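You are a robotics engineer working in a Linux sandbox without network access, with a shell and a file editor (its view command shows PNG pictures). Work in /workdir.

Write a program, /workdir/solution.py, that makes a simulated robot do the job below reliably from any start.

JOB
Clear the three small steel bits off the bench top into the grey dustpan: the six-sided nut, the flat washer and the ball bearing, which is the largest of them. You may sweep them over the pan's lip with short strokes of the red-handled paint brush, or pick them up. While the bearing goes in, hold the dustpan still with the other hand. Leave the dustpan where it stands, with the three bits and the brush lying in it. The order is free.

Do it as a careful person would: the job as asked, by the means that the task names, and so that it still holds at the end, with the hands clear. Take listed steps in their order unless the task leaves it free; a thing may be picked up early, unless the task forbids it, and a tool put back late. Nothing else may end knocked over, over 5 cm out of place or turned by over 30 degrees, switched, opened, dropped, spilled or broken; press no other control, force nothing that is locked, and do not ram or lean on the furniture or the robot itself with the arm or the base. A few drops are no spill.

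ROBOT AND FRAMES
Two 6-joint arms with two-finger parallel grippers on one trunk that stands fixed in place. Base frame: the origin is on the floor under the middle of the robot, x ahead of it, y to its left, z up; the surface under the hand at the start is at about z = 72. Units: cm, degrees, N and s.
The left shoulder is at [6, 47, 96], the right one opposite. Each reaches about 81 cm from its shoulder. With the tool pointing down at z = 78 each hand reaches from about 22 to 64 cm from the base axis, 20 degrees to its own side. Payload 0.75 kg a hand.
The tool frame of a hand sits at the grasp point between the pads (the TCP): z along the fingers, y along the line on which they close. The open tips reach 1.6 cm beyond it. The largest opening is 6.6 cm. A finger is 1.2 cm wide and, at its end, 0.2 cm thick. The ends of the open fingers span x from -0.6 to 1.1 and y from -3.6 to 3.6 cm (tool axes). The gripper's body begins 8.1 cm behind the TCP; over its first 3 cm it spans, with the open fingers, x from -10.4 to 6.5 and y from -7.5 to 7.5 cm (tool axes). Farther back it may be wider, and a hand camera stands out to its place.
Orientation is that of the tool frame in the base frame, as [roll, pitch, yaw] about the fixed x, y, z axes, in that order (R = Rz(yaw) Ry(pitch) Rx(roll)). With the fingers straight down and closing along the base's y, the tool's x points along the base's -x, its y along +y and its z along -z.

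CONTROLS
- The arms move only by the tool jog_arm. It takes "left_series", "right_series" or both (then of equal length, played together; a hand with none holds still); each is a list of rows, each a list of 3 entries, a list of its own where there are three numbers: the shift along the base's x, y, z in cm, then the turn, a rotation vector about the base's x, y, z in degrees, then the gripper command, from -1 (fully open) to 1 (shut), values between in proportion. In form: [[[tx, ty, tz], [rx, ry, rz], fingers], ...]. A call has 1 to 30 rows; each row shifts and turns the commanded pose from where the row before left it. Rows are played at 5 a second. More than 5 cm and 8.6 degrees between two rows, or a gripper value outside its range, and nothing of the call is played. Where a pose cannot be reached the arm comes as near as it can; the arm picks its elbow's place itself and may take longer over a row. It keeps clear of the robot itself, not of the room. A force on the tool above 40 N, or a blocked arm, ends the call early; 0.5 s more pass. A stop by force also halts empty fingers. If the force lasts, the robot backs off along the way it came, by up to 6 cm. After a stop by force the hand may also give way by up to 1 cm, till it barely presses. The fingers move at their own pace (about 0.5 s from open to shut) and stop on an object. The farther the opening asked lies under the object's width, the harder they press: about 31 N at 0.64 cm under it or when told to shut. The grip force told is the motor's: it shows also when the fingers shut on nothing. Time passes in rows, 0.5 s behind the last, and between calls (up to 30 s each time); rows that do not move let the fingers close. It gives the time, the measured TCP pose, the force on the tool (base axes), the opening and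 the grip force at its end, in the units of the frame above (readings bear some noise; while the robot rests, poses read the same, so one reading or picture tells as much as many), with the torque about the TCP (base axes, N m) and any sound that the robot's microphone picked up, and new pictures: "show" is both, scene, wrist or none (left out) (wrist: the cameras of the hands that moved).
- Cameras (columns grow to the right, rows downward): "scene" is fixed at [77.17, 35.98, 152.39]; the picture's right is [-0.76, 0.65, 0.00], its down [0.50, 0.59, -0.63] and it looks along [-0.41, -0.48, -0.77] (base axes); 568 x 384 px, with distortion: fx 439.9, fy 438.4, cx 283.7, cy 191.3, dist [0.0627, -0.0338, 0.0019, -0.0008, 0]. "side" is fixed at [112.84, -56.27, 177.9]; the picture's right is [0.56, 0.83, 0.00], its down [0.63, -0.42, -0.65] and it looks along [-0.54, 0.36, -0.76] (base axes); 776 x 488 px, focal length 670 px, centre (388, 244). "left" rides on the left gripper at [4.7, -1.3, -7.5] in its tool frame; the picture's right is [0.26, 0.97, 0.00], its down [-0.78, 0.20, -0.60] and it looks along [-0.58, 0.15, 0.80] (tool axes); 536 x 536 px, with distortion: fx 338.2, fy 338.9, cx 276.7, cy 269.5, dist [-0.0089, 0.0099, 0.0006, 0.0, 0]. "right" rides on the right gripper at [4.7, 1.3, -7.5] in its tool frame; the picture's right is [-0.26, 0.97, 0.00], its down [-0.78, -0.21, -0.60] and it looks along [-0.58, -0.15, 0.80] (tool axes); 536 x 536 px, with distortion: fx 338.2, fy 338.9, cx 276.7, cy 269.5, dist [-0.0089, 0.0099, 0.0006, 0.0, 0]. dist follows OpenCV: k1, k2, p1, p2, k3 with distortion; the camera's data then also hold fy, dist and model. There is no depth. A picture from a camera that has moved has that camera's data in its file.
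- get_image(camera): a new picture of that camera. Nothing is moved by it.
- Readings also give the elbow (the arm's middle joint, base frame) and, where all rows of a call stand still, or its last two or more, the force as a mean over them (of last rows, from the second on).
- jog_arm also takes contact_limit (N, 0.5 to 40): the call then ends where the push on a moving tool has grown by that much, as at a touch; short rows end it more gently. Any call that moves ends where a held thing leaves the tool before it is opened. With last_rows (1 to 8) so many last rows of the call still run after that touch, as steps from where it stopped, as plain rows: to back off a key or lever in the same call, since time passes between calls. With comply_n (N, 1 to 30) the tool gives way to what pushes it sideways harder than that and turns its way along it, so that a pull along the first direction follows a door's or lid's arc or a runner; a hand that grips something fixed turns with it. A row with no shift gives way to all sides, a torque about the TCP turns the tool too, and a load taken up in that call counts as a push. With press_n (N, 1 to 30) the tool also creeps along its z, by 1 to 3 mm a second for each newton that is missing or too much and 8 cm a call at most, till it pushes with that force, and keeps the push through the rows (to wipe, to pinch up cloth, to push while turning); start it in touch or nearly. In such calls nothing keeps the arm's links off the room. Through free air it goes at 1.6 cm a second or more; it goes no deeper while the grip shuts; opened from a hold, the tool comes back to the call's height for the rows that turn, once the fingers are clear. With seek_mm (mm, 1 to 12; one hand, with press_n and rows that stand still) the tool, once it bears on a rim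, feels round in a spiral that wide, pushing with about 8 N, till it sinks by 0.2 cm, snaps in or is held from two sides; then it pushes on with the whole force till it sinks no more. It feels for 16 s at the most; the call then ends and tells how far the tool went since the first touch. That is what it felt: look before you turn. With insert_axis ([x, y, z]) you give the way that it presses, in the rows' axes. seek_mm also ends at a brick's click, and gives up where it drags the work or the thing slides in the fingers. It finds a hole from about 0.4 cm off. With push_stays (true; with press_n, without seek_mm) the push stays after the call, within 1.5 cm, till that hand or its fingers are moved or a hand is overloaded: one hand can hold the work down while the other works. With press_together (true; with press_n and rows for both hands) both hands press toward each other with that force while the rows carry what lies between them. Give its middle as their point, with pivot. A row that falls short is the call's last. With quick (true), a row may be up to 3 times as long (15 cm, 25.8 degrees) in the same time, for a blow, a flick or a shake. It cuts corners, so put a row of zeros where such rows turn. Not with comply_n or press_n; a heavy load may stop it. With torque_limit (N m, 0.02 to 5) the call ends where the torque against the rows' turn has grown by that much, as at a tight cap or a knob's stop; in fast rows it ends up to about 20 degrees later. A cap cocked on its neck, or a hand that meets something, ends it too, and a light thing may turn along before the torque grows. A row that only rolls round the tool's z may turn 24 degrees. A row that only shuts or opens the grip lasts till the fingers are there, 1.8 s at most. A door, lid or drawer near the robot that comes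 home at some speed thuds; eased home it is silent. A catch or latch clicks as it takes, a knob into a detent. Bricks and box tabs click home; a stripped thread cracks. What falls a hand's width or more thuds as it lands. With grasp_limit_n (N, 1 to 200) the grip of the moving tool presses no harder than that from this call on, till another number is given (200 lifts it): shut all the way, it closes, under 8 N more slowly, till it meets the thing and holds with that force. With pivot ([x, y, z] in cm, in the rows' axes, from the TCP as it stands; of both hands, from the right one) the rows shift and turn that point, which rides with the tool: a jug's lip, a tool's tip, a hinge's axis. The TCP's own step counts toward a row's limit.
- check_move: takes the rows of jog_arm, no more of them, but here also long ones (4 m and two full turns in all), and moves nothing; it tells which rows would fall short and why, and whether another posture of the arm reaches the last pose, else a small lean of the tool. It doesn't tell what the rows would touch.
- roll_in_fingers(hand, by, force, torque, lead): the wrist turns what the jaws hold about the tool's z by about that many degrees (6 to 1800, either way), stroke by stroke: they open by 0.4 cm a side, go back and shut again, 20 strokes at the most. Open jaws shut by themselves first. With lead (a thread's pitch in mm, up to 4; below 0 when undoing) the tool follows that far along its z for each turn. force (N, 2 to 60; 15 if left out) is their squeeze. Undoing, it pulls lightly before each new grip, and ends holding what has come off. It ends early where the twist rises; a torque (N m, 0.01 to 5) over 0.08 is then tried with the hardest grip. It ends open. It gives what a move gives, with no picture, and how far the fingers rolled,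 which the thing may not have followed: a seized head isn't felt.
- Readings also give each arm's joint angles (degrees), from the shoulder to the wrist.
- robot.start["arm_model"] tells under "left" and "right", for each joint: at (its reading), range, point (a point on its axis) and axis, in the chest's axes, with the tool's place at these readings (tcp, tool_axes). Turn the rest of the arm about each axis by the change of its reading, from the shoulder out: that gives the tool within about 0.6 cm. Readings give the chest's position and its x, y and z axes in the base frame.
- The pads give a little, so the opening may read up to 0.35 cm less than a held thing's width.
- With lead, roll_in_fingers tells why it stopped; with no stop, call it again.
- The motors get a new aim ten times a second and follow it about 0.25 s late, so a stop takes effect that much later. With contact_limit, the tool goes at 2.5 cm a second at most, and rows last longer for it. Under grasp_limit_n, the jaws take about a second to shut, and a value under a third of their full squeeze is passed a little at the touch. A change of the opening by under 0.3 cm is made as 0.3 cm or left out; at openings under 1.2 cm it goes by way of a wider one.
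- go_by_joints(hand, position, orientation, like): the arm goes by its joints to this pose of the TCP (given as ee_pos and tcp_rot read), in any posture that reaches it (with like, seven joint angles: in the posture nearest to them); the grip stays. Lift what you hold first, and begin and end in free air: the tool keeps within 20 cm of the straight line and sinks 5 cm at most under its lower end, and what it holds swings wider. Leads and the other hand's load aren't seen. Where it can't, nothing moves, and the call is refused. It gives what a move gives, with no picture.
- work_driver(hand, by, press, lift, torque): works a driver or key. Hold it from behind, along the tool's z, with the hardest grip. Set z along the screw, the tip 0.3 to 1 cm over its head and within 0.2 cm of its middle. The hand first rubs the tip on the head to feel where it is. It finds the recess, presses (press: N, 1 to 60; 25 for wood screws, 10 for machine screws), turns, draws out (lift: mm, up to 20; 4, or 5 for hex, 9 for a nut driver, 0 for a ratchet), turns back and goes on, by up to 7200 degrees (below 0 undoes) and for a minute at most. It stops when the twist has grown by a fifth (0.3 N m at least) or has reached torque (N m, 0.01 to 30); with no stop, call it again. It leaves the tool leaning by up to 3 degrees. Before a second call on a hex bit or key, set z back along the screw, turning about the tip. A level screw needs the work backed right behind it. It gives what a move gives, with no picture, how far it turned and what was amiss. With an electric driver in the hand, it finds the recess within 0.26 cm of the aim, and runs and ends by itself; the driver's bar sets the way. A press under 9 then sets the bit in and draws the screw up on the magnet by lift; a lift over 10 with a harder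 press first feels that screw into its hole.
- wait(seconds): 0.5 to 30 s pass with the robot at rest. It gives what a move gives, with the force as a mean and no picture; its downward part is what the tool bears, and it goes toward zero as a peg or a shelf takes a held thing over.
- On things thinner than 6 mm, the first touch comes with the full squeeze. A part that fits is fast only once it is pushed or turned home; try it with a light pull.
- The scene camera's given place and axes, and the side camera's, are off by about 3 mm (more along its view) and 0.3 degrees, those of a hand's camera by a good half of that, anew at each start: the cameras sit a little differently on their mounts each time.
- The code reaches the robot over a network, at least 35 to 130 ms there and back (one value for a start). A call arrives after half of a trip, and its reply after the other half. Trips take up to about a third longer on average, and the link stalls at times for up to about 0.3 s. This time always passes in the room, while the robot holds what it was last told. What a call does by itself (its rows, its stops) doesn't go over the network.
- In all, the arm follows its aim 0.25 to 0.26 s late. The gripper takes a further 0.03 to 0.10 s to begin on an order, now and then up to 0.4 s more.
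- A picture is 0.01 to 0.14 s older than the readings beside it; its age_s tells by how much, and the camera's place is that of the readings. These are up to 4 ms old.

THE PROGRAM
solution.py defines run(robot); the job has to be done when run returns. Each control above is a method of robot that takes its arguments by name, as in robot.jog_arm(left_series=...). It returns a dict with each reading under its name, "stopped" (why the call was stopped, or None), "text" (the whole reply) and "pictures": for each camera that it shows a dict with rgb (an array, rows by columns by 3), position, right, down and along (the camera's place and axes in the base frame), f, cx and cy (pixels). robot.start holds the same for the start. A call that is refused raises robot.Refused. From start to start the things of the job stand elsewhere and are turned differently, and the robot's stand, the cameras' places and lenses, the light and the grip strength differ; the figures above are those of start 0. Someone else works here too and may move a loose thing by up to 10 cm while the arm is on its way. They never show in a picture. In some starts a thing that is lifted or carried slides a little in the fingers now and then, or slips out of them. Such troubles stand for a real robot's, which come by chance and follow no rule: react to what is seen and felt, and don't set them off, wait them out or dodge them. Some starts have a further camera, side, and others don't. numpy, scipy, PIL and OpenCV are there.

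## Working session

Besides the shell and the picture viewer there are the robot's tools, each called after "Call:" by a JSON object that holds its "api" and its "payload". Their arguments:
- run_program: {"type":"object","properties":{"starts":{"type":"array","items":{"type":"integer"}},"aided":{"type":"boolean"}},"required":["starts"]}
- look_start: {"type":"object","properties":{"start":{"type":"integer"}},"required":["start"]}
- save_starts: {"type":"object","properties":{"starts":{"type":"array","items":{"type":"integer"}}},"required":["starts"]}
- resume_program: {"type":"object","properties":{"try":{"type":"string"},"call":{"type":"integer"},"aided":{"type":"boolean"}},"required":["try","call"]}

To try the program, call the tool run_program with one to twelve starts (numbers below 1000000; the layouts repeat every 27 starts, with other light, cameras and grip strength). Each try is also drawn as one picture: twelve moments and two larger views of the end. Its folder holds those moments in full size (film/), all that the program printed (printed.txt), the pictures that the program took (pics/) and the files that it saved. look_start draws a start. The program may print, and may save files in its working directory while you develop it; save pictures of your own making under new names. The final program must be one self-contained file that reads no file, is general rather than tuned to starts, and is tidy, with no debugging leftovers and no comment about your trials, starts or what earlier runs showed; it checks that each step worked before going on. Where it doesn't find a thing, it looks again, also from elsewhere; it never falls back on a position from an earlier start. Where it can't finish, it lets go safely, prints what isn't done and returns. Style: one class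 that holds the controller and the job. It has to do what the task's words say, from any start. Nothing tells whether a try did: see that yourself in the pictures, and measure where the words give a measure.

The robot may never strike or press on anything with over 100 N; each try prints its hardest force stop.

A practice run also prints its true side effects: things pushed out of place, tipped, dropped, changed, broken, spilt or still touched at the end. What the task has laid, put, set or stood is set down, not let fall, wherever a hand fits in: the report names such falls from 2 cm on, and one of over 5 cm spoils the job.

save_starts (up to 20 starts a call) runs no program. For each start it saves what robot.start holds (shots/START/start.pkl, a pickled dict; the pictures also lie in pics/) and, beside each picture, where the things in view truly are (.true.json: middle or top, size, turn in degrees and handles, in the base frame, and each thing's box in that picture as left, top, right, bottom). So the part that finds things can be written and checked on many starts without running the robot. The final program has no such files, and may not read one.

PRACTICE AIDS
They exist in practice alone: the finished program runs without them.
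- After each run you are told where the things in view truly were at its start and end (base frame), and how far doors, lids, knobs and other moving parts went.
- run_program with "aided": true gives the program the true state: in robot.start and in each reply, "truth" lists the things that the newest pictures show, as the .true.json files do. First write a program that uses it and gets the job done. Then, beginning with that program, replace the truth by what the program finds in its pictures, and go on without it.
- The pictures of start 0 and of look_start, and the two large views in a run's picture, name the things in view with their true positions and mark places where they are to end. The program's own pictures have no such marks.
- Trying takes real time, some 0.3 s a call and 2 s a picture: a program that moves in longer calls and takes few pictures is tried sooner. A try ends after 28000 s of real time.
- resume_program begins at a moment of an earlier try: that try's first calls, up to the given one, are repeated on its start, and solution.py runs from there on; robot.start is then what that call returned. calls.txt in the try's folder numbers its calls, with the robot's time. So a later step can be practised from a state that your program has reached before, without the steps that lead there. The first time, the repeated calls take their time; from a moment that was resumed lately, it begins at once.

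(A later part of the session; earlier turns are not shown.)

```bash
cd /workdir && ls && wc -l src/*.py && cat src/a_head.py
```

```text
__pycache__
avg.py
build.sh
cacheviews.py
fin0.py
kin0.py
lg.sh
lib0.py
mont.py
o1.txt
o2.txt
pics
reg0.py
runs
shots
showv.py
sol_dev_v2.py
solution.py
src
src_v1
start0
sub.py
summ.py
t2.py
t3.py
t_brush.py
t_droop.py
t_err.py
t_flat.py
t_flat2.py
t_hang.py
t_hold.py
t_mem.py
t_place.py
t_plan.py
t_rand.py
t_reg.py
t_reg2.py
t_rel.py
t_ring.py
t_vis.py
t_x.py
tbl.py
v
views.pkl
vlib.py
  121 src/a_head.py
  366 src/b_vision.py
  144 src/c_arm.py
  659 src/d_job.py
  107 src/z_dev.py
 1397 total
"""Clears the nut, the washer and the ball bearing into the dustpan and lays the brush in with them.

Lengths are in cm and angles in radians, unless they are marked as degrees. A thing's pose is
(x, y, yaw) on the bench; a hand's pose is a position and a rotation matrix.
"""
from types import SimpleNamespace

import cv2
import numpy as np
from scipy.optimize import least_squares
from scipy.spatial import cKDTree
from scipy.spatial.transform import Rotation

BENCH = 72.0
UP = np.array([0.0, 0.0, 1.0])
DOWN = np.diag([-1.0, 1.0, -1.0])

# The map of the bench top, on which pictures are compared.
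CELL = 0.2
MAP = np.stack(np.meshgrid(np.arange(14, 90, CELL), np.arange(-62, 62, CELL), [BENCH], indexing="ij"), -1)[:, :, 0]

# The gripper, in tool axes: the middle of the fingertips' end and of their grip, and the largest opening.
TIP, PINCH = np.array([0.36, 0.0, 1.6]), np.array([0.36, 0.0, 0.8])
OPEN = 6.6

# The dustpan, in its own axes: x runs from the handle to the lip, heights count from the bench.
PAN_BACK, PAN_TEETH, PAN_FLOOR_END, PAN_LIP, PAN_SIDE, PAN_FLOOR = -4.3, -3.1, 12.5, 17.15, 12.1, 0.35
WALL_X, WALL_TOP = (PAN_BACK, 1.5, PAN_LIP), (5.2, 5.2, 0.7)
HANDLE_X, HANDLE_TOP, HANDLE_HALF = (-17.15, PAN_BACK), (6.4, 5.3), 1.15

# The brush, in its own axes: x runs from the handle's end to the bristles.
BRUSH_X = (-11.1, -10.3, -8.5, -6.0, -3.5, -2.0, 0.0, 1.6, 11.0)
BRUSH_HALF = (0.3, 1.2, 1.55, 1.35, 1.05, 1.3, 2.1, 2.4, 2.6)
BRUSH_RED_END, BRUSH_THICK = 1.6, 1.7

# The bits: outer radius, radius of the hole, height.
BITS = {"bearing": (1.75, 0.76, 1.1), "washer": (1.2, 0.53, 0.25), "nut": (0.87, 0.43, 0.8)}

THINGS = ("bearing", "brush", "washer", "nut")


# ---------------------------------------------------------------- geometry

def turn(axis, angle):
    """Rotation matrices about the axis 0, 1 or 2, for any array of angles."""
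    angle = np.asarray(angle, float)
    i, j = (axis + 1) % 3, (axis + 2) % 3
    out = np.zeros(angle.shape + (3, 3))
    out[..., axis, axis] = 1
    out[..., i, i] = out[..., j, j] = np.cos(angle)
    out[..., j, i] = np.sin(angle)
    out[..., i, j] = -np.sin(angle)
    return out


def matrix(rotvec):
    return Rotation.from_rotvec(rotvec).as_matrix()


def rotvec(rot):
    return Rotation.from_matrix(rot).as_rotvec()


def inverse(rot):
    return np.swapaxes(rot, -1, -2)


def wrap(angle):
    return (angle + np.pi) % (2 * np.pi) - np.pi


def length(vectors):
    return np.linalg.norm(vectors, axis=-1)


def grid(*axes):
    """All combinations of the axes' values, one a row."""
    return np.stack(np.meshgrid(*axes, indexing="ij"), -1).reshape(-1, len(axes)).astype(float)


def to_base(poses, points):
    """Points (n, 3) of a thing that lies at poses (..., 3), in the base frame: (..., n, 3)."""
    poses = np.asarray(poses, float)
    origin = poses * [1, 1, 0] + BENCH * UP
    return np.asarray(points, float) @ inverse(turn(2, poses[..., 2])) + origin[..., None, :]


def to_thing(pose, points):
    """Points of the base frame in the axes of a thing that lies at the pose."""
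    return (points - [pose[0], pose[1], BENCH]) @ turn(2, pose[2])


def carried(pose, before, after):
    """Where a thing at the pose gets to when what it lies on moves from one pose to another."""
    place = to_base(after, to_thing(before, to_base(pose, np.zeros((1, 3)))))[0]
    return np.r_[place[:2], pose[2] + after[2] - before[2]]


def outline(lines, spacing):
    """Points along straight lines, and the lines' direction at each."""
    points, ways = [], []
    for a, b in np.asarray(lines, float):
        n = max(2, int(length(b - a) / spacing))
        points.append(a + (np.arange(n)[:, None] + 0.5) / n * (b - a))
        ways.append(np.tile((b - a) / length(b - a), (n, 1)))
    return np.vstack(points), np.vstack(ways)


def mirrored(lines):
    return np.concatenate([lines, np.asarray(lines) * [1, -1, 1]])


def climb(score, start, steps):
    """The best point of ever finer grids round the start, and its score; steps holds (step, count) pairs."""
    best, value = np.asarray(start, float), 0.0
    for step, count in steps:
        points = best + grid(*[np.arange(-count, count + 1) * s if s else [0] for s in step])
        values = score(points, step[0])
        best, value = points[values.argmax()], values.max()
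    return best, value
```

```bash
cd /workdir && cat src/b_vision.py
```

```text
# ---------------------------------------------------------------- pictures

def blur(image, sigma):
    return cv2.GaussianBlur(image, (0, 0), sigma)


def make_view(picture):
    """A picture with its camera; 'seen' marks the pixels that show the room and not the fingers."""
    rgb = np.asarray(picture["rgb"], np.float32)
    return SimpleNamespace(
        rgb=rgb, seen=np.ones(rgb.shape[:2], np.float32), fields={},
        pos=np.array(picture["position"], float),
        axes=matrix(rotvec([picture["right"], picture["down"], picture["along"]])),
        focal=np.array([picture["f"], picture.get("fy", picture["f"])]),
        centre=np.array([picture["cx"], picture["cy"]]), dist=picture.get("dist", np.zeros(5)))


def shifted(view, about, error):
    """The view with its camera shifted by error[:3] and turned by error[3:] about a point."""
    rot = matrix(error[3:])
    moved = dict(pos=about + error[:3] + rot @ (view.pos - about), axes=view.axes @ rot.T)
    return SimpleNamespace(**{**vars(view), **moved})


def project(view, points):
    local = (points - view.pos) @ view.axes.T
    depth = np.maximum(local[..., 2], 0.01)
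    x, y = local[..., 0] / depth, local[..., 1] / depth
    k1, k2, p1, p2 = view.dist[:4]
    r2 = np.minimum(x * x + y * y, 1.6)
    gain = 1 + k1 * r2 + k2 * r2 * r2
    u = x * gain + 2 * p1 * x * y + p2 * (r2 + 2 * x * x)
    v = y * gain + p1 * (r2 + 2 * y * y) + 2 * p2 * x * y
    return np.clip(np.stack([u, v], -1) * view.focal + view.centre, -9000, 9000).astype(np.float32)


def sample(image, pixels):
    """The image's values at pixels (k, n, 2); zero outside the picture."""
    return cv2.remap(image, pixels, None, cv2.INTER_LINEAR)


def pixels_for(view, place, size):
    """How many pixels a size measures at a place on the bench."""
    return size * view.focal[0] / length(view.pos - [place[0], place[1], BENCH])


def top_view(view, places):
    """The picture redrawn on a square-celled grid of places, and which of them it shows."""
    pixels = project(view, places)
    seen = sample(view.seen, pixels)
    middle = np.median(places[seen > 0.5], 0) if seen.max() > 0.5 else view.pos
    fine = pixels_for(view, middle, length(places[1, 0] - places[0, 0]))
    smooth = blur(view.rgb, np.clip(0.45 * fine, 0.3, 6))
    top = cv2.remap(smooth, pixels, None, cv2.INTER_CUBIC, borderMode=cv2.BORDER_REPLICATE)
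    return np.maximum(top, 0), (seen > 0.99).astype(np.float32)


def edge_tensor(image, sigma, softness):
    """Edges of brightness and of colour: their strength (below 1) along twice their angle, as two channels."""
    smooth = blur(np.log(image + 8), sigma)
    gx, gy = (cv2.Sobel(smooth, -1, i, 1 - i) * sigma / 8 for i in (1, 0))
    gx, gy = (g + 1.5 * (g - g.mean(2, keepdims=True)) for g in (gx, gy))
    tensor = np.stack([(gx * gx - gy * gy).sum(2), (2 * gx * gy).sum(2)], -1)
    size = np.sqrt(length(tensor))[..., None]
    return tensor / ((size + softness) * size + 1e-9)


def field(view, kind, sigma):
    """The picture's edges, or how red it is (-1 to 1), smoothed over about sigma pixels."""
    sigma = float(2 ** (np.round(2 * np.log2(np.clip(sigma, 0.7, 16))) / 2))
    if (kind, sigma) not in view.fields:
        if kind == "red":
            red, green, blue = np.moveaxis(np.log(blur(view.rgb, 0.6) + 8), 2, 0)
            value = blur(np.clip((red - green - np.abs(green - blue) - 0.27) / 0.13, -1, 1), sigma)
        elif sigma > 2:
            value = blur(field(view, kind, 2), np.sqrt(sigma ** 2 - 4)) * np.sqrt(sigma / 2)
        else:
            value = edge_tensor(view.rgb, sigma, 0.08)
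        view.fields[kind, sigma] = value.astype(np.float32)
    return view.fields[kind, sigma]


def edge_match(view, points, ways, sigma):
    """How well an edge runs along its way at each point (k, n, 3), and whether the point is seen."""
    pixels = project(view, points)
    dx, dy = np.moveaxis(project(view, points + 0.05 * ways) - pixels, -1, 0)
    found = sample(field(view, "edge", sigma), pixels)
    match = (found[..., 0] * (dy * dy - dx * dx) - found[..., 1] * 2 * dx * dy) / (dx * dx + dy * dy + 1e-9)
    return match, sample(view.seen, pixels)


def seen_mean(parts, least):
    """The mean of (values, seen) pairs over their seen points, of which a share of 'least' is expected."""
    total = sum((values * seen).sum(-1) for values, seen in parts)
    count = sum(seen.sum(-1) for _, seen in parts)
    return total / np.maximum(count, least * parts[0][1].shape[-1])


def edge_score(views, shape, poses, tolerance, least):
    """How well the outline of a thing at each of the poses lies on edges of the views."""
    points, ways = to_base(poses, shape[0]), shape[1] @ inverse(turn(2, poses[:, 2]))
    place = poses.mean(0)
    return seen_mean([edge_match(v, points, ways, pixels_for(v, place, tolerance)) for v in views], least)


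def peaks(poses, values, count, apart):
    """The best poses that differ from each other in place or in turn, with their values."""
    values, found = values.copy(), []
    while len(found) < count and values.max(initial=0) > 0:
        best = poses[values.argmax()]
        found.append((best, values.max()))
        values[(length(poses[:, :2] - best[:2]) < apart) & (np.abs(wrap(poses[:, 2] - best[2])) < 0.7)] = 0
    return found


# ---------------------------------------------------------------- where a hand and its camera truly are

FINGER_EDGES = outline(mirrored([
    [(0.84, OPEN / 2 + 0.14, 1.59), (1.37, OPEN / 2 + 1.23, -0.91)],
    [(0.84, OPEN / 2, 1.59), (-0.11, OPEN / 2, 1.59)],
    [(-0.11, OPEN / 2, 1.59), (-0.67, OPEN / 2, -1.41)]]), 0.08)


def mount_offset(view, pos, rot):
    """How far the camera sits from its given place, in tool axes, by the outline of the open fingers."""
    points, ways = FINGER_EDGES

    def score(offsets, step):
        shown = pos + (points - offsets[:, None]) @ rot.T
        return edge_match(view, shown, ways @ rot.T, 2.8 if step > 0.1 else 1)[0].mean(1)

    return climb(score, np.zeros(3), [((0.12,) * 3, 7), ((0.05,) * 3, 3), ((0.02,) * 3, 2)])


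def hide_fingers(view, pos, rot, width):
    for side in (-1, 1):
        corners = [(0.36 + x * (0.55 + 0.22 * back), side * (width / 2 + y), 1.68 - back)
                   for back in (0, 7) for x in (-1, 1) for y in (-0.07, 0.25 + 0.48 * back)]
        corners += [(x, side * (width / 2 + y), -6.6) for x in (-3.2, 2.0) for y in (-0.2, 3.5)]
        pixels = project(view, pos + np.array(corners) @ rot.T)
        cv2.fillConvexPoly(view.seen, cv2.convexHull(pixels.astype(np.int32)), 0)


def hide_balls(view, balls):
    for ball in balls:
        depth = (ball[:3] - view.pos) @ view.axes[2]
        if depth > 2 * ball[3]:
            column, row = project(view, ball[:3])
            cv2.circle(view.seen, (int(column), int(row)), int(ball[3] * view.focal[0] / depth) + 2, 0, -1)


def without_teeth(view, pan):
    """The view without the comb teeth on the dustpan's back wall, whose gaps look like holes."""
    teeth = to_base(pan, grid([(PAN_BACK + PAN_TEETH) / 2], np.arange(-PAN_SIDE, PAN_SIDE, 0.5), [WALL_TOP[0] - 0.2]))
    view = SimpleNamespace(**{**vars(view), "seen": view.seen.copy()})
    hide_balls(view, np.c_[teeth, np.full(len(teeth), 0.8)])
    return view


def bench_texture(view):
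    """The blotches of the bench top on the map, and the cells where the view shows them well."""
    top, seen = top_view(view, MAP)
    grey = np.log(top.mean(2) + 6)
    bold = (np.abs(blur(grey, 1) - blur(grey, 4)) > 0.17) | (top.min(2) > 245) | (seen == 0)
    good = cv2.erode((~bold).astype(np.float32), np.ones((7, 7)))
    good *= length(MAP - view.pos) < 2.6 * (view.pos[2] - BENCH)

    def mean(image, sigma):
        return blur(image * good, sigma) / (blur(good, sigma) + 1e-3)

    texture = (mean(grey, 1) - mean(grey, 6)) * good
    return np.clip(texture / (np.sqrt(mean(texture ** 2, 12)) + 0.012), -2.5, 2.5), good


def match_patches(own, known, half, search, thin):
    """Patches of one bench texture that show in another: their places in both, and their likeness."""
    (texture, good), (other, other_good) = ([a[::thin, ::thin] for a in pair] for pair in (own, known))
    size, rim = (2 * half + 1,) * 2, half + search
    usable = (cv2.blur(good, size) * cv2.blur(other_good, size) > 0.7)[half:-half, half:-half]
    stride = max(3, int(np.sqrt(usable.sum() / 250)))
    other = np.pad(other, search)
    found = []
    for i, j in np.argwhere(usable[::stride, ::stride]) * stride:
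        window = other[i:i + 2 * rim + 1, j:j + 2 * rim + 1]
        like = cv2.matchTemplate(window, texture[i:i + size[0], j:j + size[0]], cv2.TM_CCORR_NORMED)
        _, best, _, (b, a) = cv2.minMaxLoc(like)
        if best > 0.35 and 0 < min(a, b) and max(a, b) < 2 * search:
            lines = like[a - 1:a + 2, b], like[a, b - 1:b + 2]
            fine = [0.5 * (p - r) / min(p + r - 2 * q, -1e-6) for p, q, r in lines]
            place = MAP[(i + half) * thin, (j + half) * thin, :2]
            found.append([*place, *(place + CELL * thin * (np.add([a, b], fine) - search)), best])
    found = np.reshape(found, (-1, 5))
    return found[:, :2].copy(), found[:, 2:4].copy(), found[:, 4]


def register(view, about, known, error):
    """The error of the view's camera that lays its bench texture on the known one; None if that is unsure."""
    expected = error
    for half, search, thin in ((9, 18, 2), (14, 6, 1), (12, 3, 1)):
        guess = shifted(view, about, error)
        own, there, weight = match_patches(bench_texture(guess), known, half, search, thin)
        if len(own) < 20:
            return None
        rays = (np.c_[own, np.full(len(own), BENCH)] - guess.pos) @ guess.axes.T

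        def misses(x):
            camera = shifted(view, about, x)
            ways = rays @ camera.axes
            return camera.pos[:2] + ways[:, :2] * (BENCH - camera.pos[2]) / ways[:, 2:] - there

        def residuals(x):
            return np.r_[(misses(x) * weight[:, None]).ravel() / 0.08, (x - expected) / np.repeat([0.6, 0.05], 3)]

        if thin > 1:
            agree = cv2.estimateAffine2D(own, there, ransacReprojThreshold=0.7)[1]
            weight = weight * agree.ravel()
            error = least_squares(residuals, error).x
        error = least_squares(residuals, error, loss="cauchy").x
    fits = length(misses(error)) < 0.3
    spread = np.linalg.eigvalsh(np.cov(own[fits].T))[0] ** 0.5 if fits.sum() > 30 else 0
    sure = fits.mean() > 0.45 and spread > 2.0 and length(error[:3]) < 4 and length(error[3:]) < 0.2
    return error if sure else None


# ---------------------------------------------------------------- the dustpan

PAN_EDGES = outline(mirrored([
    [(PAN_FLOOR_END, 0, PAN_FLOOR), (PAN_FLOOR_END, PAN_SIDE, PAN_FLOOR)],
    [(PAN_LIP, 0, 0.05), (PAN_LIP, PAN_SIDE, 0.05)],
    [(PAN_BACK - 0.1, 1.5, WALL_TOP[0]), (PAN_BACK - 0.1, PAN_SIDE, WALL_TOP[0])],
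    [(PAN_BACK, PAN_SIDE + 0.1, WALL_TOP[0]), (WALL_X[1], PAN_SIDE + 0.1, WALL_TOP[1])],
    [(WALL_X[1], PAN_SIDE + 0.1, WALL_TOP[1]), (PAN_LIP, PAN_SIDE + 0.1, WALL_TOP[2])],
    [(-15.5, HANDLE_HALF, 5.5), (-5.5, HANDLE_HALF, 4.5)]]), 0.7)


def fit_pan(views, pose):
    """The dustpan's pose next to a rough one, and how well its edges match (0 to 1)."""
    def score(poses, step):
        return edge_score(views, PAN_EDGES, poses, 0.7 * step, 0.35)

    return climb(score, pose, [((0.5, 0.5, 0.035), 3), ((0.2, 0.2, 0.014), 2), ((0.08, 0.08, 0.005), 3)])


def find_pan(views):
    """The dustpan's pose anywhere on the bench, and how well its edges match (0 to 1)."""
    levels, thin, half = np.array([0.3, 2.0, 3.6, 5.1]), 3, 37
    maps = []
    for level in levels:
        tops = [top_view(view, MAP + level * UP) for view in views]
        edges = sum(edge_tensor(top, 1, 0.08) * seen[..., None] for top, seen in tops)
        edges /= np.maximum(sum(seen for _, seen in tops), 1)[..., None]
        maps.append(np.pad(blur(edges, 2.5)[::thin, ::thin], ((half, half), (half, half), (0, 0))))
    places = MAP[::thin, ::thin]
    rows, columns = places.shape[:2]
    poses, values = [], []
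    for yaw in np.radians(np.arange(-180, 180, 5)):
        total = np.zeros((rows, columns), np.float32)
        for point, way in zip(*(part[::2] @ turn(2, yaw).T for part in PAN_EDGES)):
            i, j = np.round(point[:2] / (CELL * thin)).astype(int) + half
            edges = maps[np.abs(levels - point[2]).argmin()][i:i + rows, j:j + columns]
            total += edges[..., 0] * (way[0] ** 2 - way[1] ** 2) - edges[..., 1] * 2 * way[0] * way[1]
        poses.append([*places.reshape(-1, 3)[total.argmax(), :2], yaw])
        values.append(total.max())
    fits = [fit_pan(views, pose) for pose, _ in peaks(np.array(poses), np.array(values), 4, 4)]
    return max(fits, key=lambda fit: fit[1], default=(None, 0))


# ---------------------------------------------------------------- the brush

def brush_band(inset):
    """Points round the brush's red handle, at half its height, moved in by the inset."""
    x = np.linspace(-10.3, BRUSH_RED_END - 0.6, 14)
    y = np.interp(x, BRUSH_X, BRUSH_HALF) - inset
    ends = [(BRUSH_X[0] + inset, 0)] * 2 + [(BRUSH_RED_END - 1.5 * inset, y) for y in (-1.4, -0.5, 0.5, 1.4)]
    flat = np.vstack([np.c_[x, y], np.c_[x, -y], ends])
    return np.c_[flat, np.full(len(flat), BRUSH_THICK / 2)]


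def brush_score(views, poses, level, tolerance):
    """How well the views show red just inside the handle's outline and none outside it, for each pose."""
    inside, parts = to_base(poses, brush_band(1.5 * tolerance) + level * UP), []
    for view in views:
        pixel = length(inside.mean((0, 1)) - view.pos) / view.focal[0]
        outside = to_base(poses, brush_band(-2.2 * tolerance - 2.5 * pixel) + level * UP)
        pixels = project(view, np.concatenate([inside, outside], 1))
        red = sample(field(view, "red", tolerance / pixel), pixels)
        parts.append((red * np.repeat([1, -1], inside.shape[1]), sample(view.seen, pixels)))
    return seen_mean(parts, 0.45)


def fit_brush(views, pose, level):
    """The pose of the brush next to a rough one, at a level above the bench, and its match (0 to 1)."""
    def score(poses, step):
        return brush_score(views, poses, level, max(step, 0.18))

    return climb(score, pose, [((0.4, 0.4, 0.06), 4), ((0.15, 0.15, 0.025), 3), ((0.05, 0.05, 0.008), 3)])


def find_brush(views):
    """The likeliest poses of the brush with their matches, the best first."""
    places = MAP[::4, ::4] + BRUSH_THICK / 2 * UP
    red = np.max([sample(field(v, "red", 1) * v.seen, project(v, places)) for v in views], 0) > 0.3
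    if not red.any():
        return []
    poses = np.array([(x + reach * np.cos(yaw), y + reach * np.sin(yaw), yaw) for x, y, _ in places[red]
                      for yaw in np.radians(np.arange(-180, 180, 10)) for reach in (0, 8)])
    values = np.concatenate([brush_score(views, part, 0, 0.4) for part in np.array_split(poses, len(poses) // 4000 + 1)])
    return sorted((fit_brush(views, pose, 0) for pose, _ in peaks(poses, values, 4, 4)), key=lambda fit: -fit[1])


def brush_droop(view, pos, rot, grasp):
    """How far the brush has tipped between the fingers, about the tool's y, by the outline of its red handle."""
    x = np.linspace(BRUSH_X[0] + 0.9, BRUSH_RED_END - 0.7, 20)
    y = np.maximum(np.interp(x, BRUSH_X, BRUSH_HALF) - BRUSH_THICK / 2, 0)
    balls = np.vstack([np.c_[x, side * y, np.full(len(x), BRUSH_THICK / 2)] for side in (-1, 0, 1)])
    angles = np.radians(np.arange(-80, 81, 4))
    centres = pos - view.pos + tipped(balls, grasp, angles) @ rot.T
    pixels = grid(*(np.arange(4, size, 8) for size in view.seen.shape[::-1]))
    rays = np.c_[(pixels - view.centre) / view.focal, np.ones(len(pixels))] @ view.axes
    rays /= length(rays)[:, None]
    red = sample(field(view, "red", 1) * view.seen, pixels[None].astype(np.float32))[0]
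    covered = [(each @ rays.T > np.sqrt(np.maximum(length(each) ** 2 - BRUSH_THICK ** 2 / 4, 0))[:, None]).any(0)
               for each in centres]
    return angles[np.argmax(covered @ red)]


# ---------------------------------------------------------------- the bits

def ring_scores(view, name, places):
    """How much each of a grid of places looks like the middle of the bit's underside, and where that shows."""
    outer, hole, height = BITS[name]
    cell = length(places[1, 0] - places[0, 0])
    top, seen = top_view(view, places + height * UP)
    tensor = edge_tensor(top, 0.9, 0.04) * seen[..., None]
    half = int((outer + 1) / cell)
    row, column = np.mgrid[-half:half + 1, -half:half + 1] * cell
    radius, angle = np.hypot(row, column), 2 * np.arctan2(row, column)

    def ring(size):
        weight = np.exp(-0.5 * ((radius - size) / max(0.6 * cell, 0.04)) ** 2)
        weight /= weight.sum()
        parts = [cv2.filter2D(tensor[..., i], -1, weight * wave(angle)) for i, wave in enumerate((np.cos, np.sin))]
        return np.maximum(sum(parts), 0) / np.maximum(cv2.filter2D(seen, -1, weight), 0.7)

    beyond = np.maximum(ring(outer + 0.5), ring(outer + 0.8))
    return (ring(outer) ** 2 * ring(hole)) ** (1 / 3) - np.maximum(beyond - 0.15, 0), seen


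def find_bits(views, places):
    """For each bit, its likeliest poses on a grid of places with their matches, the best first."""
    middle = places.mean((0, 1))
    weights = np.array([pixels_for(view, middle, 1) for view in views]) ** 0.5
    scores = {}
    for name in BITS:
        parts = [ring_scores(view, name, places) for view in views]
        total = sum(weight * score * seen for weight, (score, seen) in zip(weights, parts))
        count = sum(weight * seen for weight, (_, seen) in zip(weights, parts))
        scores[name] = total / np.maximum(count, min(weights.sum(), 1.5 * weights.mean()))
    reach = np.ones((2 * int(0.7 / length(places[1, 0] - places[0, 0])) + 1,) * 2)
    best = cv2.dilate(np.max(list(scores.values()), 0), reach)
    found = {}
    for name, score in scores.items():
        tops = (score >= best) & (score > 0.25)
        found[name] = peaks(places[tops] * [1, 1, 0], score[tops], 4, 2)
    return found
```

```bash
cd /workdir && cat src/c_arm.py
```

```text
# ---------------------------------------------------------------- the arms

UPPER_ARM, FOREARM, WRIST_TO_TCP = 30.6, 30.0, 20.0

# For waist, shoulder, elbow and the three wrist joints: their range, and half of what they stick by.
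JOINT_LOW = np.radians([-170, -80, 6, -170, 5, -171])
JOINT_HIGH = np.radians([170, 81, 160, 170, 125, 171])
JOINT_PLAY = np.radians([0.1, 0.7, 0.3, 0.1, 0.12, 0.12])
JOINT_FINE = np.radians([0.08, 0.08, 0.12, 0.25, 0.25, 0.5])


def joints_for(shoulder, pos, rot):
    """The joint angles for poses; toward a pose out of reach the arm is stretched."""
    x, y, z = np.moveaxis(pos - WRIST_TO_TCP * rot[..., 2] - shoulder, -1, 0)
    cosine = (x * x + y * y + z * z - UPPER_ARM ** 2 - FOREARM ** 2) / (2 * UPPER_ARM * FOREARM)
    waist, bend = np.arctan2(y, x), np.arccos(np.clip(cosine, -1, 1))
    lean = np.arctan2(np.hypot(x, y), z) - np.arctan2(FOREARM * np.sin(bend), UPPER_ARM + FOREARM * np.cos(bend))
    m = inverse(turn(2, waist) @ turn(1, lean + bend)) @ rot
    wrist = (np.arctan2(m[..., 1, 2], m[..., 0, 2]), np.arccos(np.clip(m[..., 2, 2], -1, 1)),
             np.arctan2(m[..., 2, 1], -m[..., 2, 0]))
    return np.stack([waist, lean, bend, *wrist], -1)


def chain(shoulder, joints):
    """The elbow, the wrist, the TCP and the tool's rotation at the joint angles."""
    q = np.moveaxis(joints, -1, 0)
    upper = turn(2, q[0]) @ turn(1, q[1])
    fore = upper @ turn(1, q[2])
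    rot = fore @ turn(2, q[3]) @ turn(1, q[4]) @ turn(2, q[5])
    elbow = shoulder + UPPER_ARM * upper[..., 2]
    wrist = elbow + FOREARM * fore[..., 2]
    return elbow, wrist, wrist + WRIST_TO_TCP * rot[..., 2], rot


def posture_cost(joints):
    """How awkward postures are; infinite for those that leave no room to correct the pose."""
    _, lean, bend, swivel, pitch, roll = np.moveaxis(np.degrees(joints), -1, 0)
    cost = (np.maximum(lean - 62, 0) / 6) ** 2 + (np.maximum(lean - 78, 0) / 0.6) ** 2
    cost += (np.maximum(45 - bend, 0) / 12) ** 2 + (roll / 130) ** 2
    fits = (lean < 80.3) & (bend > 18) & (bend < 150) & (pitch > 18) & (pitch < 118)
    return np.where(fits & (np.abs(swivel) < 75) & (np.abs(roll) < 160), cost, np.inf)


def raised(pos, rot, height):
    """The place from which the tool comes down to a pose along its own axis."""
    return pos + height * rot[:, 2] / rot[2, 2]


# ---------------------------------------------------------------- shapes and grasps

# Balls (x, y, z, radius) in tool axes that fill the gripper's body: rail, camera, housing and wrist.
BODY = np.array([(x, y, -9.6, 2.0) for x in (-1.4, 1.4) for y in (-6, -2, 2, 6)]
                + [(4.5, y, -8.8, 2.3) for y in (-1.3, 1.3)] + [(-8.6, y, -12.4, 2.3) for y in (-2, 2)]
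                + [(-4.5, 0, -13, 3.0), (0, 0, -14.5, 4.0), (0, 0, -WRIST_TO_TCP, 4.5)])
FINGER = np.array([(TIP[0] + x, 0.22 * back, TIP[2] - back, 0.15 + 0.22 * back)
                   for back in (0.3, 1.2, 2.4, 4.0, 6.2) for x in (-0.35, 0.35)])
OPENS = np.outer(np.repeat([0.5, -0.5, 0], [len(FINGER), len(FINGER), len(BODY)]), [0, 1, 0, 0])
FINGER_FACE = np.array([TIP + (across * (0.47 + 0.2 * back), 0, -back)
                        for back in np.arange(0, 2.5, 0.04) for across in np.linspace(-1, 1, 9)])
ROBOT_FRONT = grid([17.6], np.arange(-60, 60), np.arange(78, 84.5))
TILTS = np.radians(np.arange(-40, 41, 5))


def gripper_balls(opening):
    """The balls that fill the fingers and the body, for any array of openings."""
    return np.vstack([FINGER, FINGER * [1, -1, 1, 1], BODY]) + np.multiply.outer(opening, OPENS)


def hull(name):
    """Points on and in a thing, in its own axes."""
    if name == "pan":
        rim = [(PAN_BACK, 0, WALL_TOP[0])] + [(x, PAN_SIDE, top) for x, top in zip(WALL_X, WALL_TOP)]
        tops = [*zip(rim, rim[1:]), [(PAN_TEETH, y, WALL_TOP[0]) for y in (0, PAN_SIDE - 2)]]
        lines = [np.multiply(top, (1, 1, share)) for top in tops for share in np.arange(1.03, 0, -0.16)]
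        lines += [[(x, y, top - under) for x, top in zip(HANDLE_X, HANDLE_TOP)]
                  for y in (0.4, HANDLE_HALF) for under in (0, 1.7)]
        return outline(mirrored(lines), 0.6)[0]
    if name == "brush":
        x = np.linspace(BRUSH_X[0], BRUSH_X[-1], 28)
        return np.vstack([np.c_[x, side * np.interp(x, BRUSH_X, BRUSH_HALF), np.full(len(x), z)]
                          for side, z in ((-1, 0.2), (-1, BRUSH_THICK), (0, 0.2), (1, BRUSH_THICK), (1, 0.2))])
    outer, _, height = BITS[name]
    return np.array([(share * outer * np.cos(a), share * outer * np.sin(a), z)
                     for a in np.arange(10) * np.pi / 5 for share, z in ((1, 0.1), (1, height), (0.4, 0.1))])


def grasps_for(name):
    """Tool poses in a thing's axes, with the thing's width there and a cost.

    The table tells where the fingertips go (x, y, z, yaw), the width, and how much worse than the best place it is.
    With no width, the fingertips don't grip but press down.
    """
    if name == "pan":
        handle = [(x, 0, np.interp(x, HANDLE_X, HANDLE_TOP) - 2.7, 0, 2 * HANDLE_HALF, 0) for x in (-14.5, -12, -9.5)]
        sides = [(x, y, np.interp(x, WALL_X, WALL_TOP) - 2.3 if x < 8 else PAN_FLOOR, 0, 0.2, max(6, x - 3))
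                 for x in (-1.5, 1, 3.5, 6, 8.5, 11, 13) for y in (-PAN_SIDE, PAN_SIDE)]
        back = [((PAN_BACK + PAN_TEETH) / 2, y, WALL_TOP[0] - 2, np.pi / 2, PAN_TEETH - PAN_BACK, 10)
                for y in (-8.5, -6.5, 6.5, 8.5)]
        floor = [(PAN_FLOOR_END, y, PAN_FLOOR, yaw, 0, 25) for y in (-8, 8) for yaw in np.arange(4) * np.pi / 4]
        table, yaws, depth = handle + sides + back + floor, (0, np.pi), 2.2
    elif name == "brush":
        table = [(-3.5, 0, 0, 0, 2.3, 0), (3.4, 0, 0, 0, 5.0, 3), (-8.2, 0, 0, 0, 3.1, 8)]
        yaws, depth = (0, np.pi), BRUSH_THICK
    else:
        table, yaws, depth = [(0, 0, 0, 0, 2 * BITS[name][0], 0)], (0,), 0.8 * BITS[name][2]
    index, yaw, tilt = grid(range(len(table)), yaws, TILTS).T
    table = np.array(table, float)[index.astype(int)]
    rot = turn(2, yaw + table[:, 3]) @ turn(1, tilt) @ DOWN
    face = FINGER_FACE @ inverse(rot)
    lowest = face[..., 2].min(1)
    grips = face[..., 2:] < lowest[:, None, None] + depth
    middle = (face * grips).sum(1) / grips.sum(1)
    # Leaning is awkward, and more so toward the camera, which then sees the bench at a flat angle.
    cost = table[:, 5] + (np.degrees(tilt) / 13) ** 2 + 9 * np.maximum(-rot[:, 2, 0], 0)
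    return SimpleNamespace(pos=table[:, :3] - np.c_[middle[:, :2], lowest], rot=rot, width=table[:, 4], cost=cost)


def tipped(points, grasp, angles):
    """Points of a held thing in tool axes, for each angle by which it may have tipped between the fingers."""
    return ((points - grasp.pos) @ grasp.rot - PINCH) @ inverse(turn(1, angles)) + PINCH


def one_of(grasps, index):
    return SimpleNamespace(**{key: values[index] for key, values in vars(grasps).items()})


def gaps(pos, rot, balls, obstacles):
    """For each pose of the tool, how far the balls that ride with it stay from the obstacles and the bench."""
    centres, radii = pos[:, None] + balls[..., :3] @ inverse(rot), balls[..., 3]
    free = obstacles.query(centres, distance_upper_bound=7.5)[0] - radii
    headroom = np.where(radii >= BODY[:, 3].min(), centres[..., 2] - radii - BENCH - 1.2, np.inf)
    return np.minimum(free, headroom).min(1, initial=3.0)


def crowding(gap):
    return np.where(gap > 0.3, (np.maximum(2.0 - gap, 0) / 0.5) ** 2, np.inf)


def pan_margin(points, front):
    """How far points, in the dustpan's axes, lie inside its walls and behind a line across it."""
    x, y = points[..., 0], points[..., 1]
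    return np.minimum(np.minimum(x - PAN_BACK, front - x), PAN_SIDE - np.abs(y)).min(-1)
```

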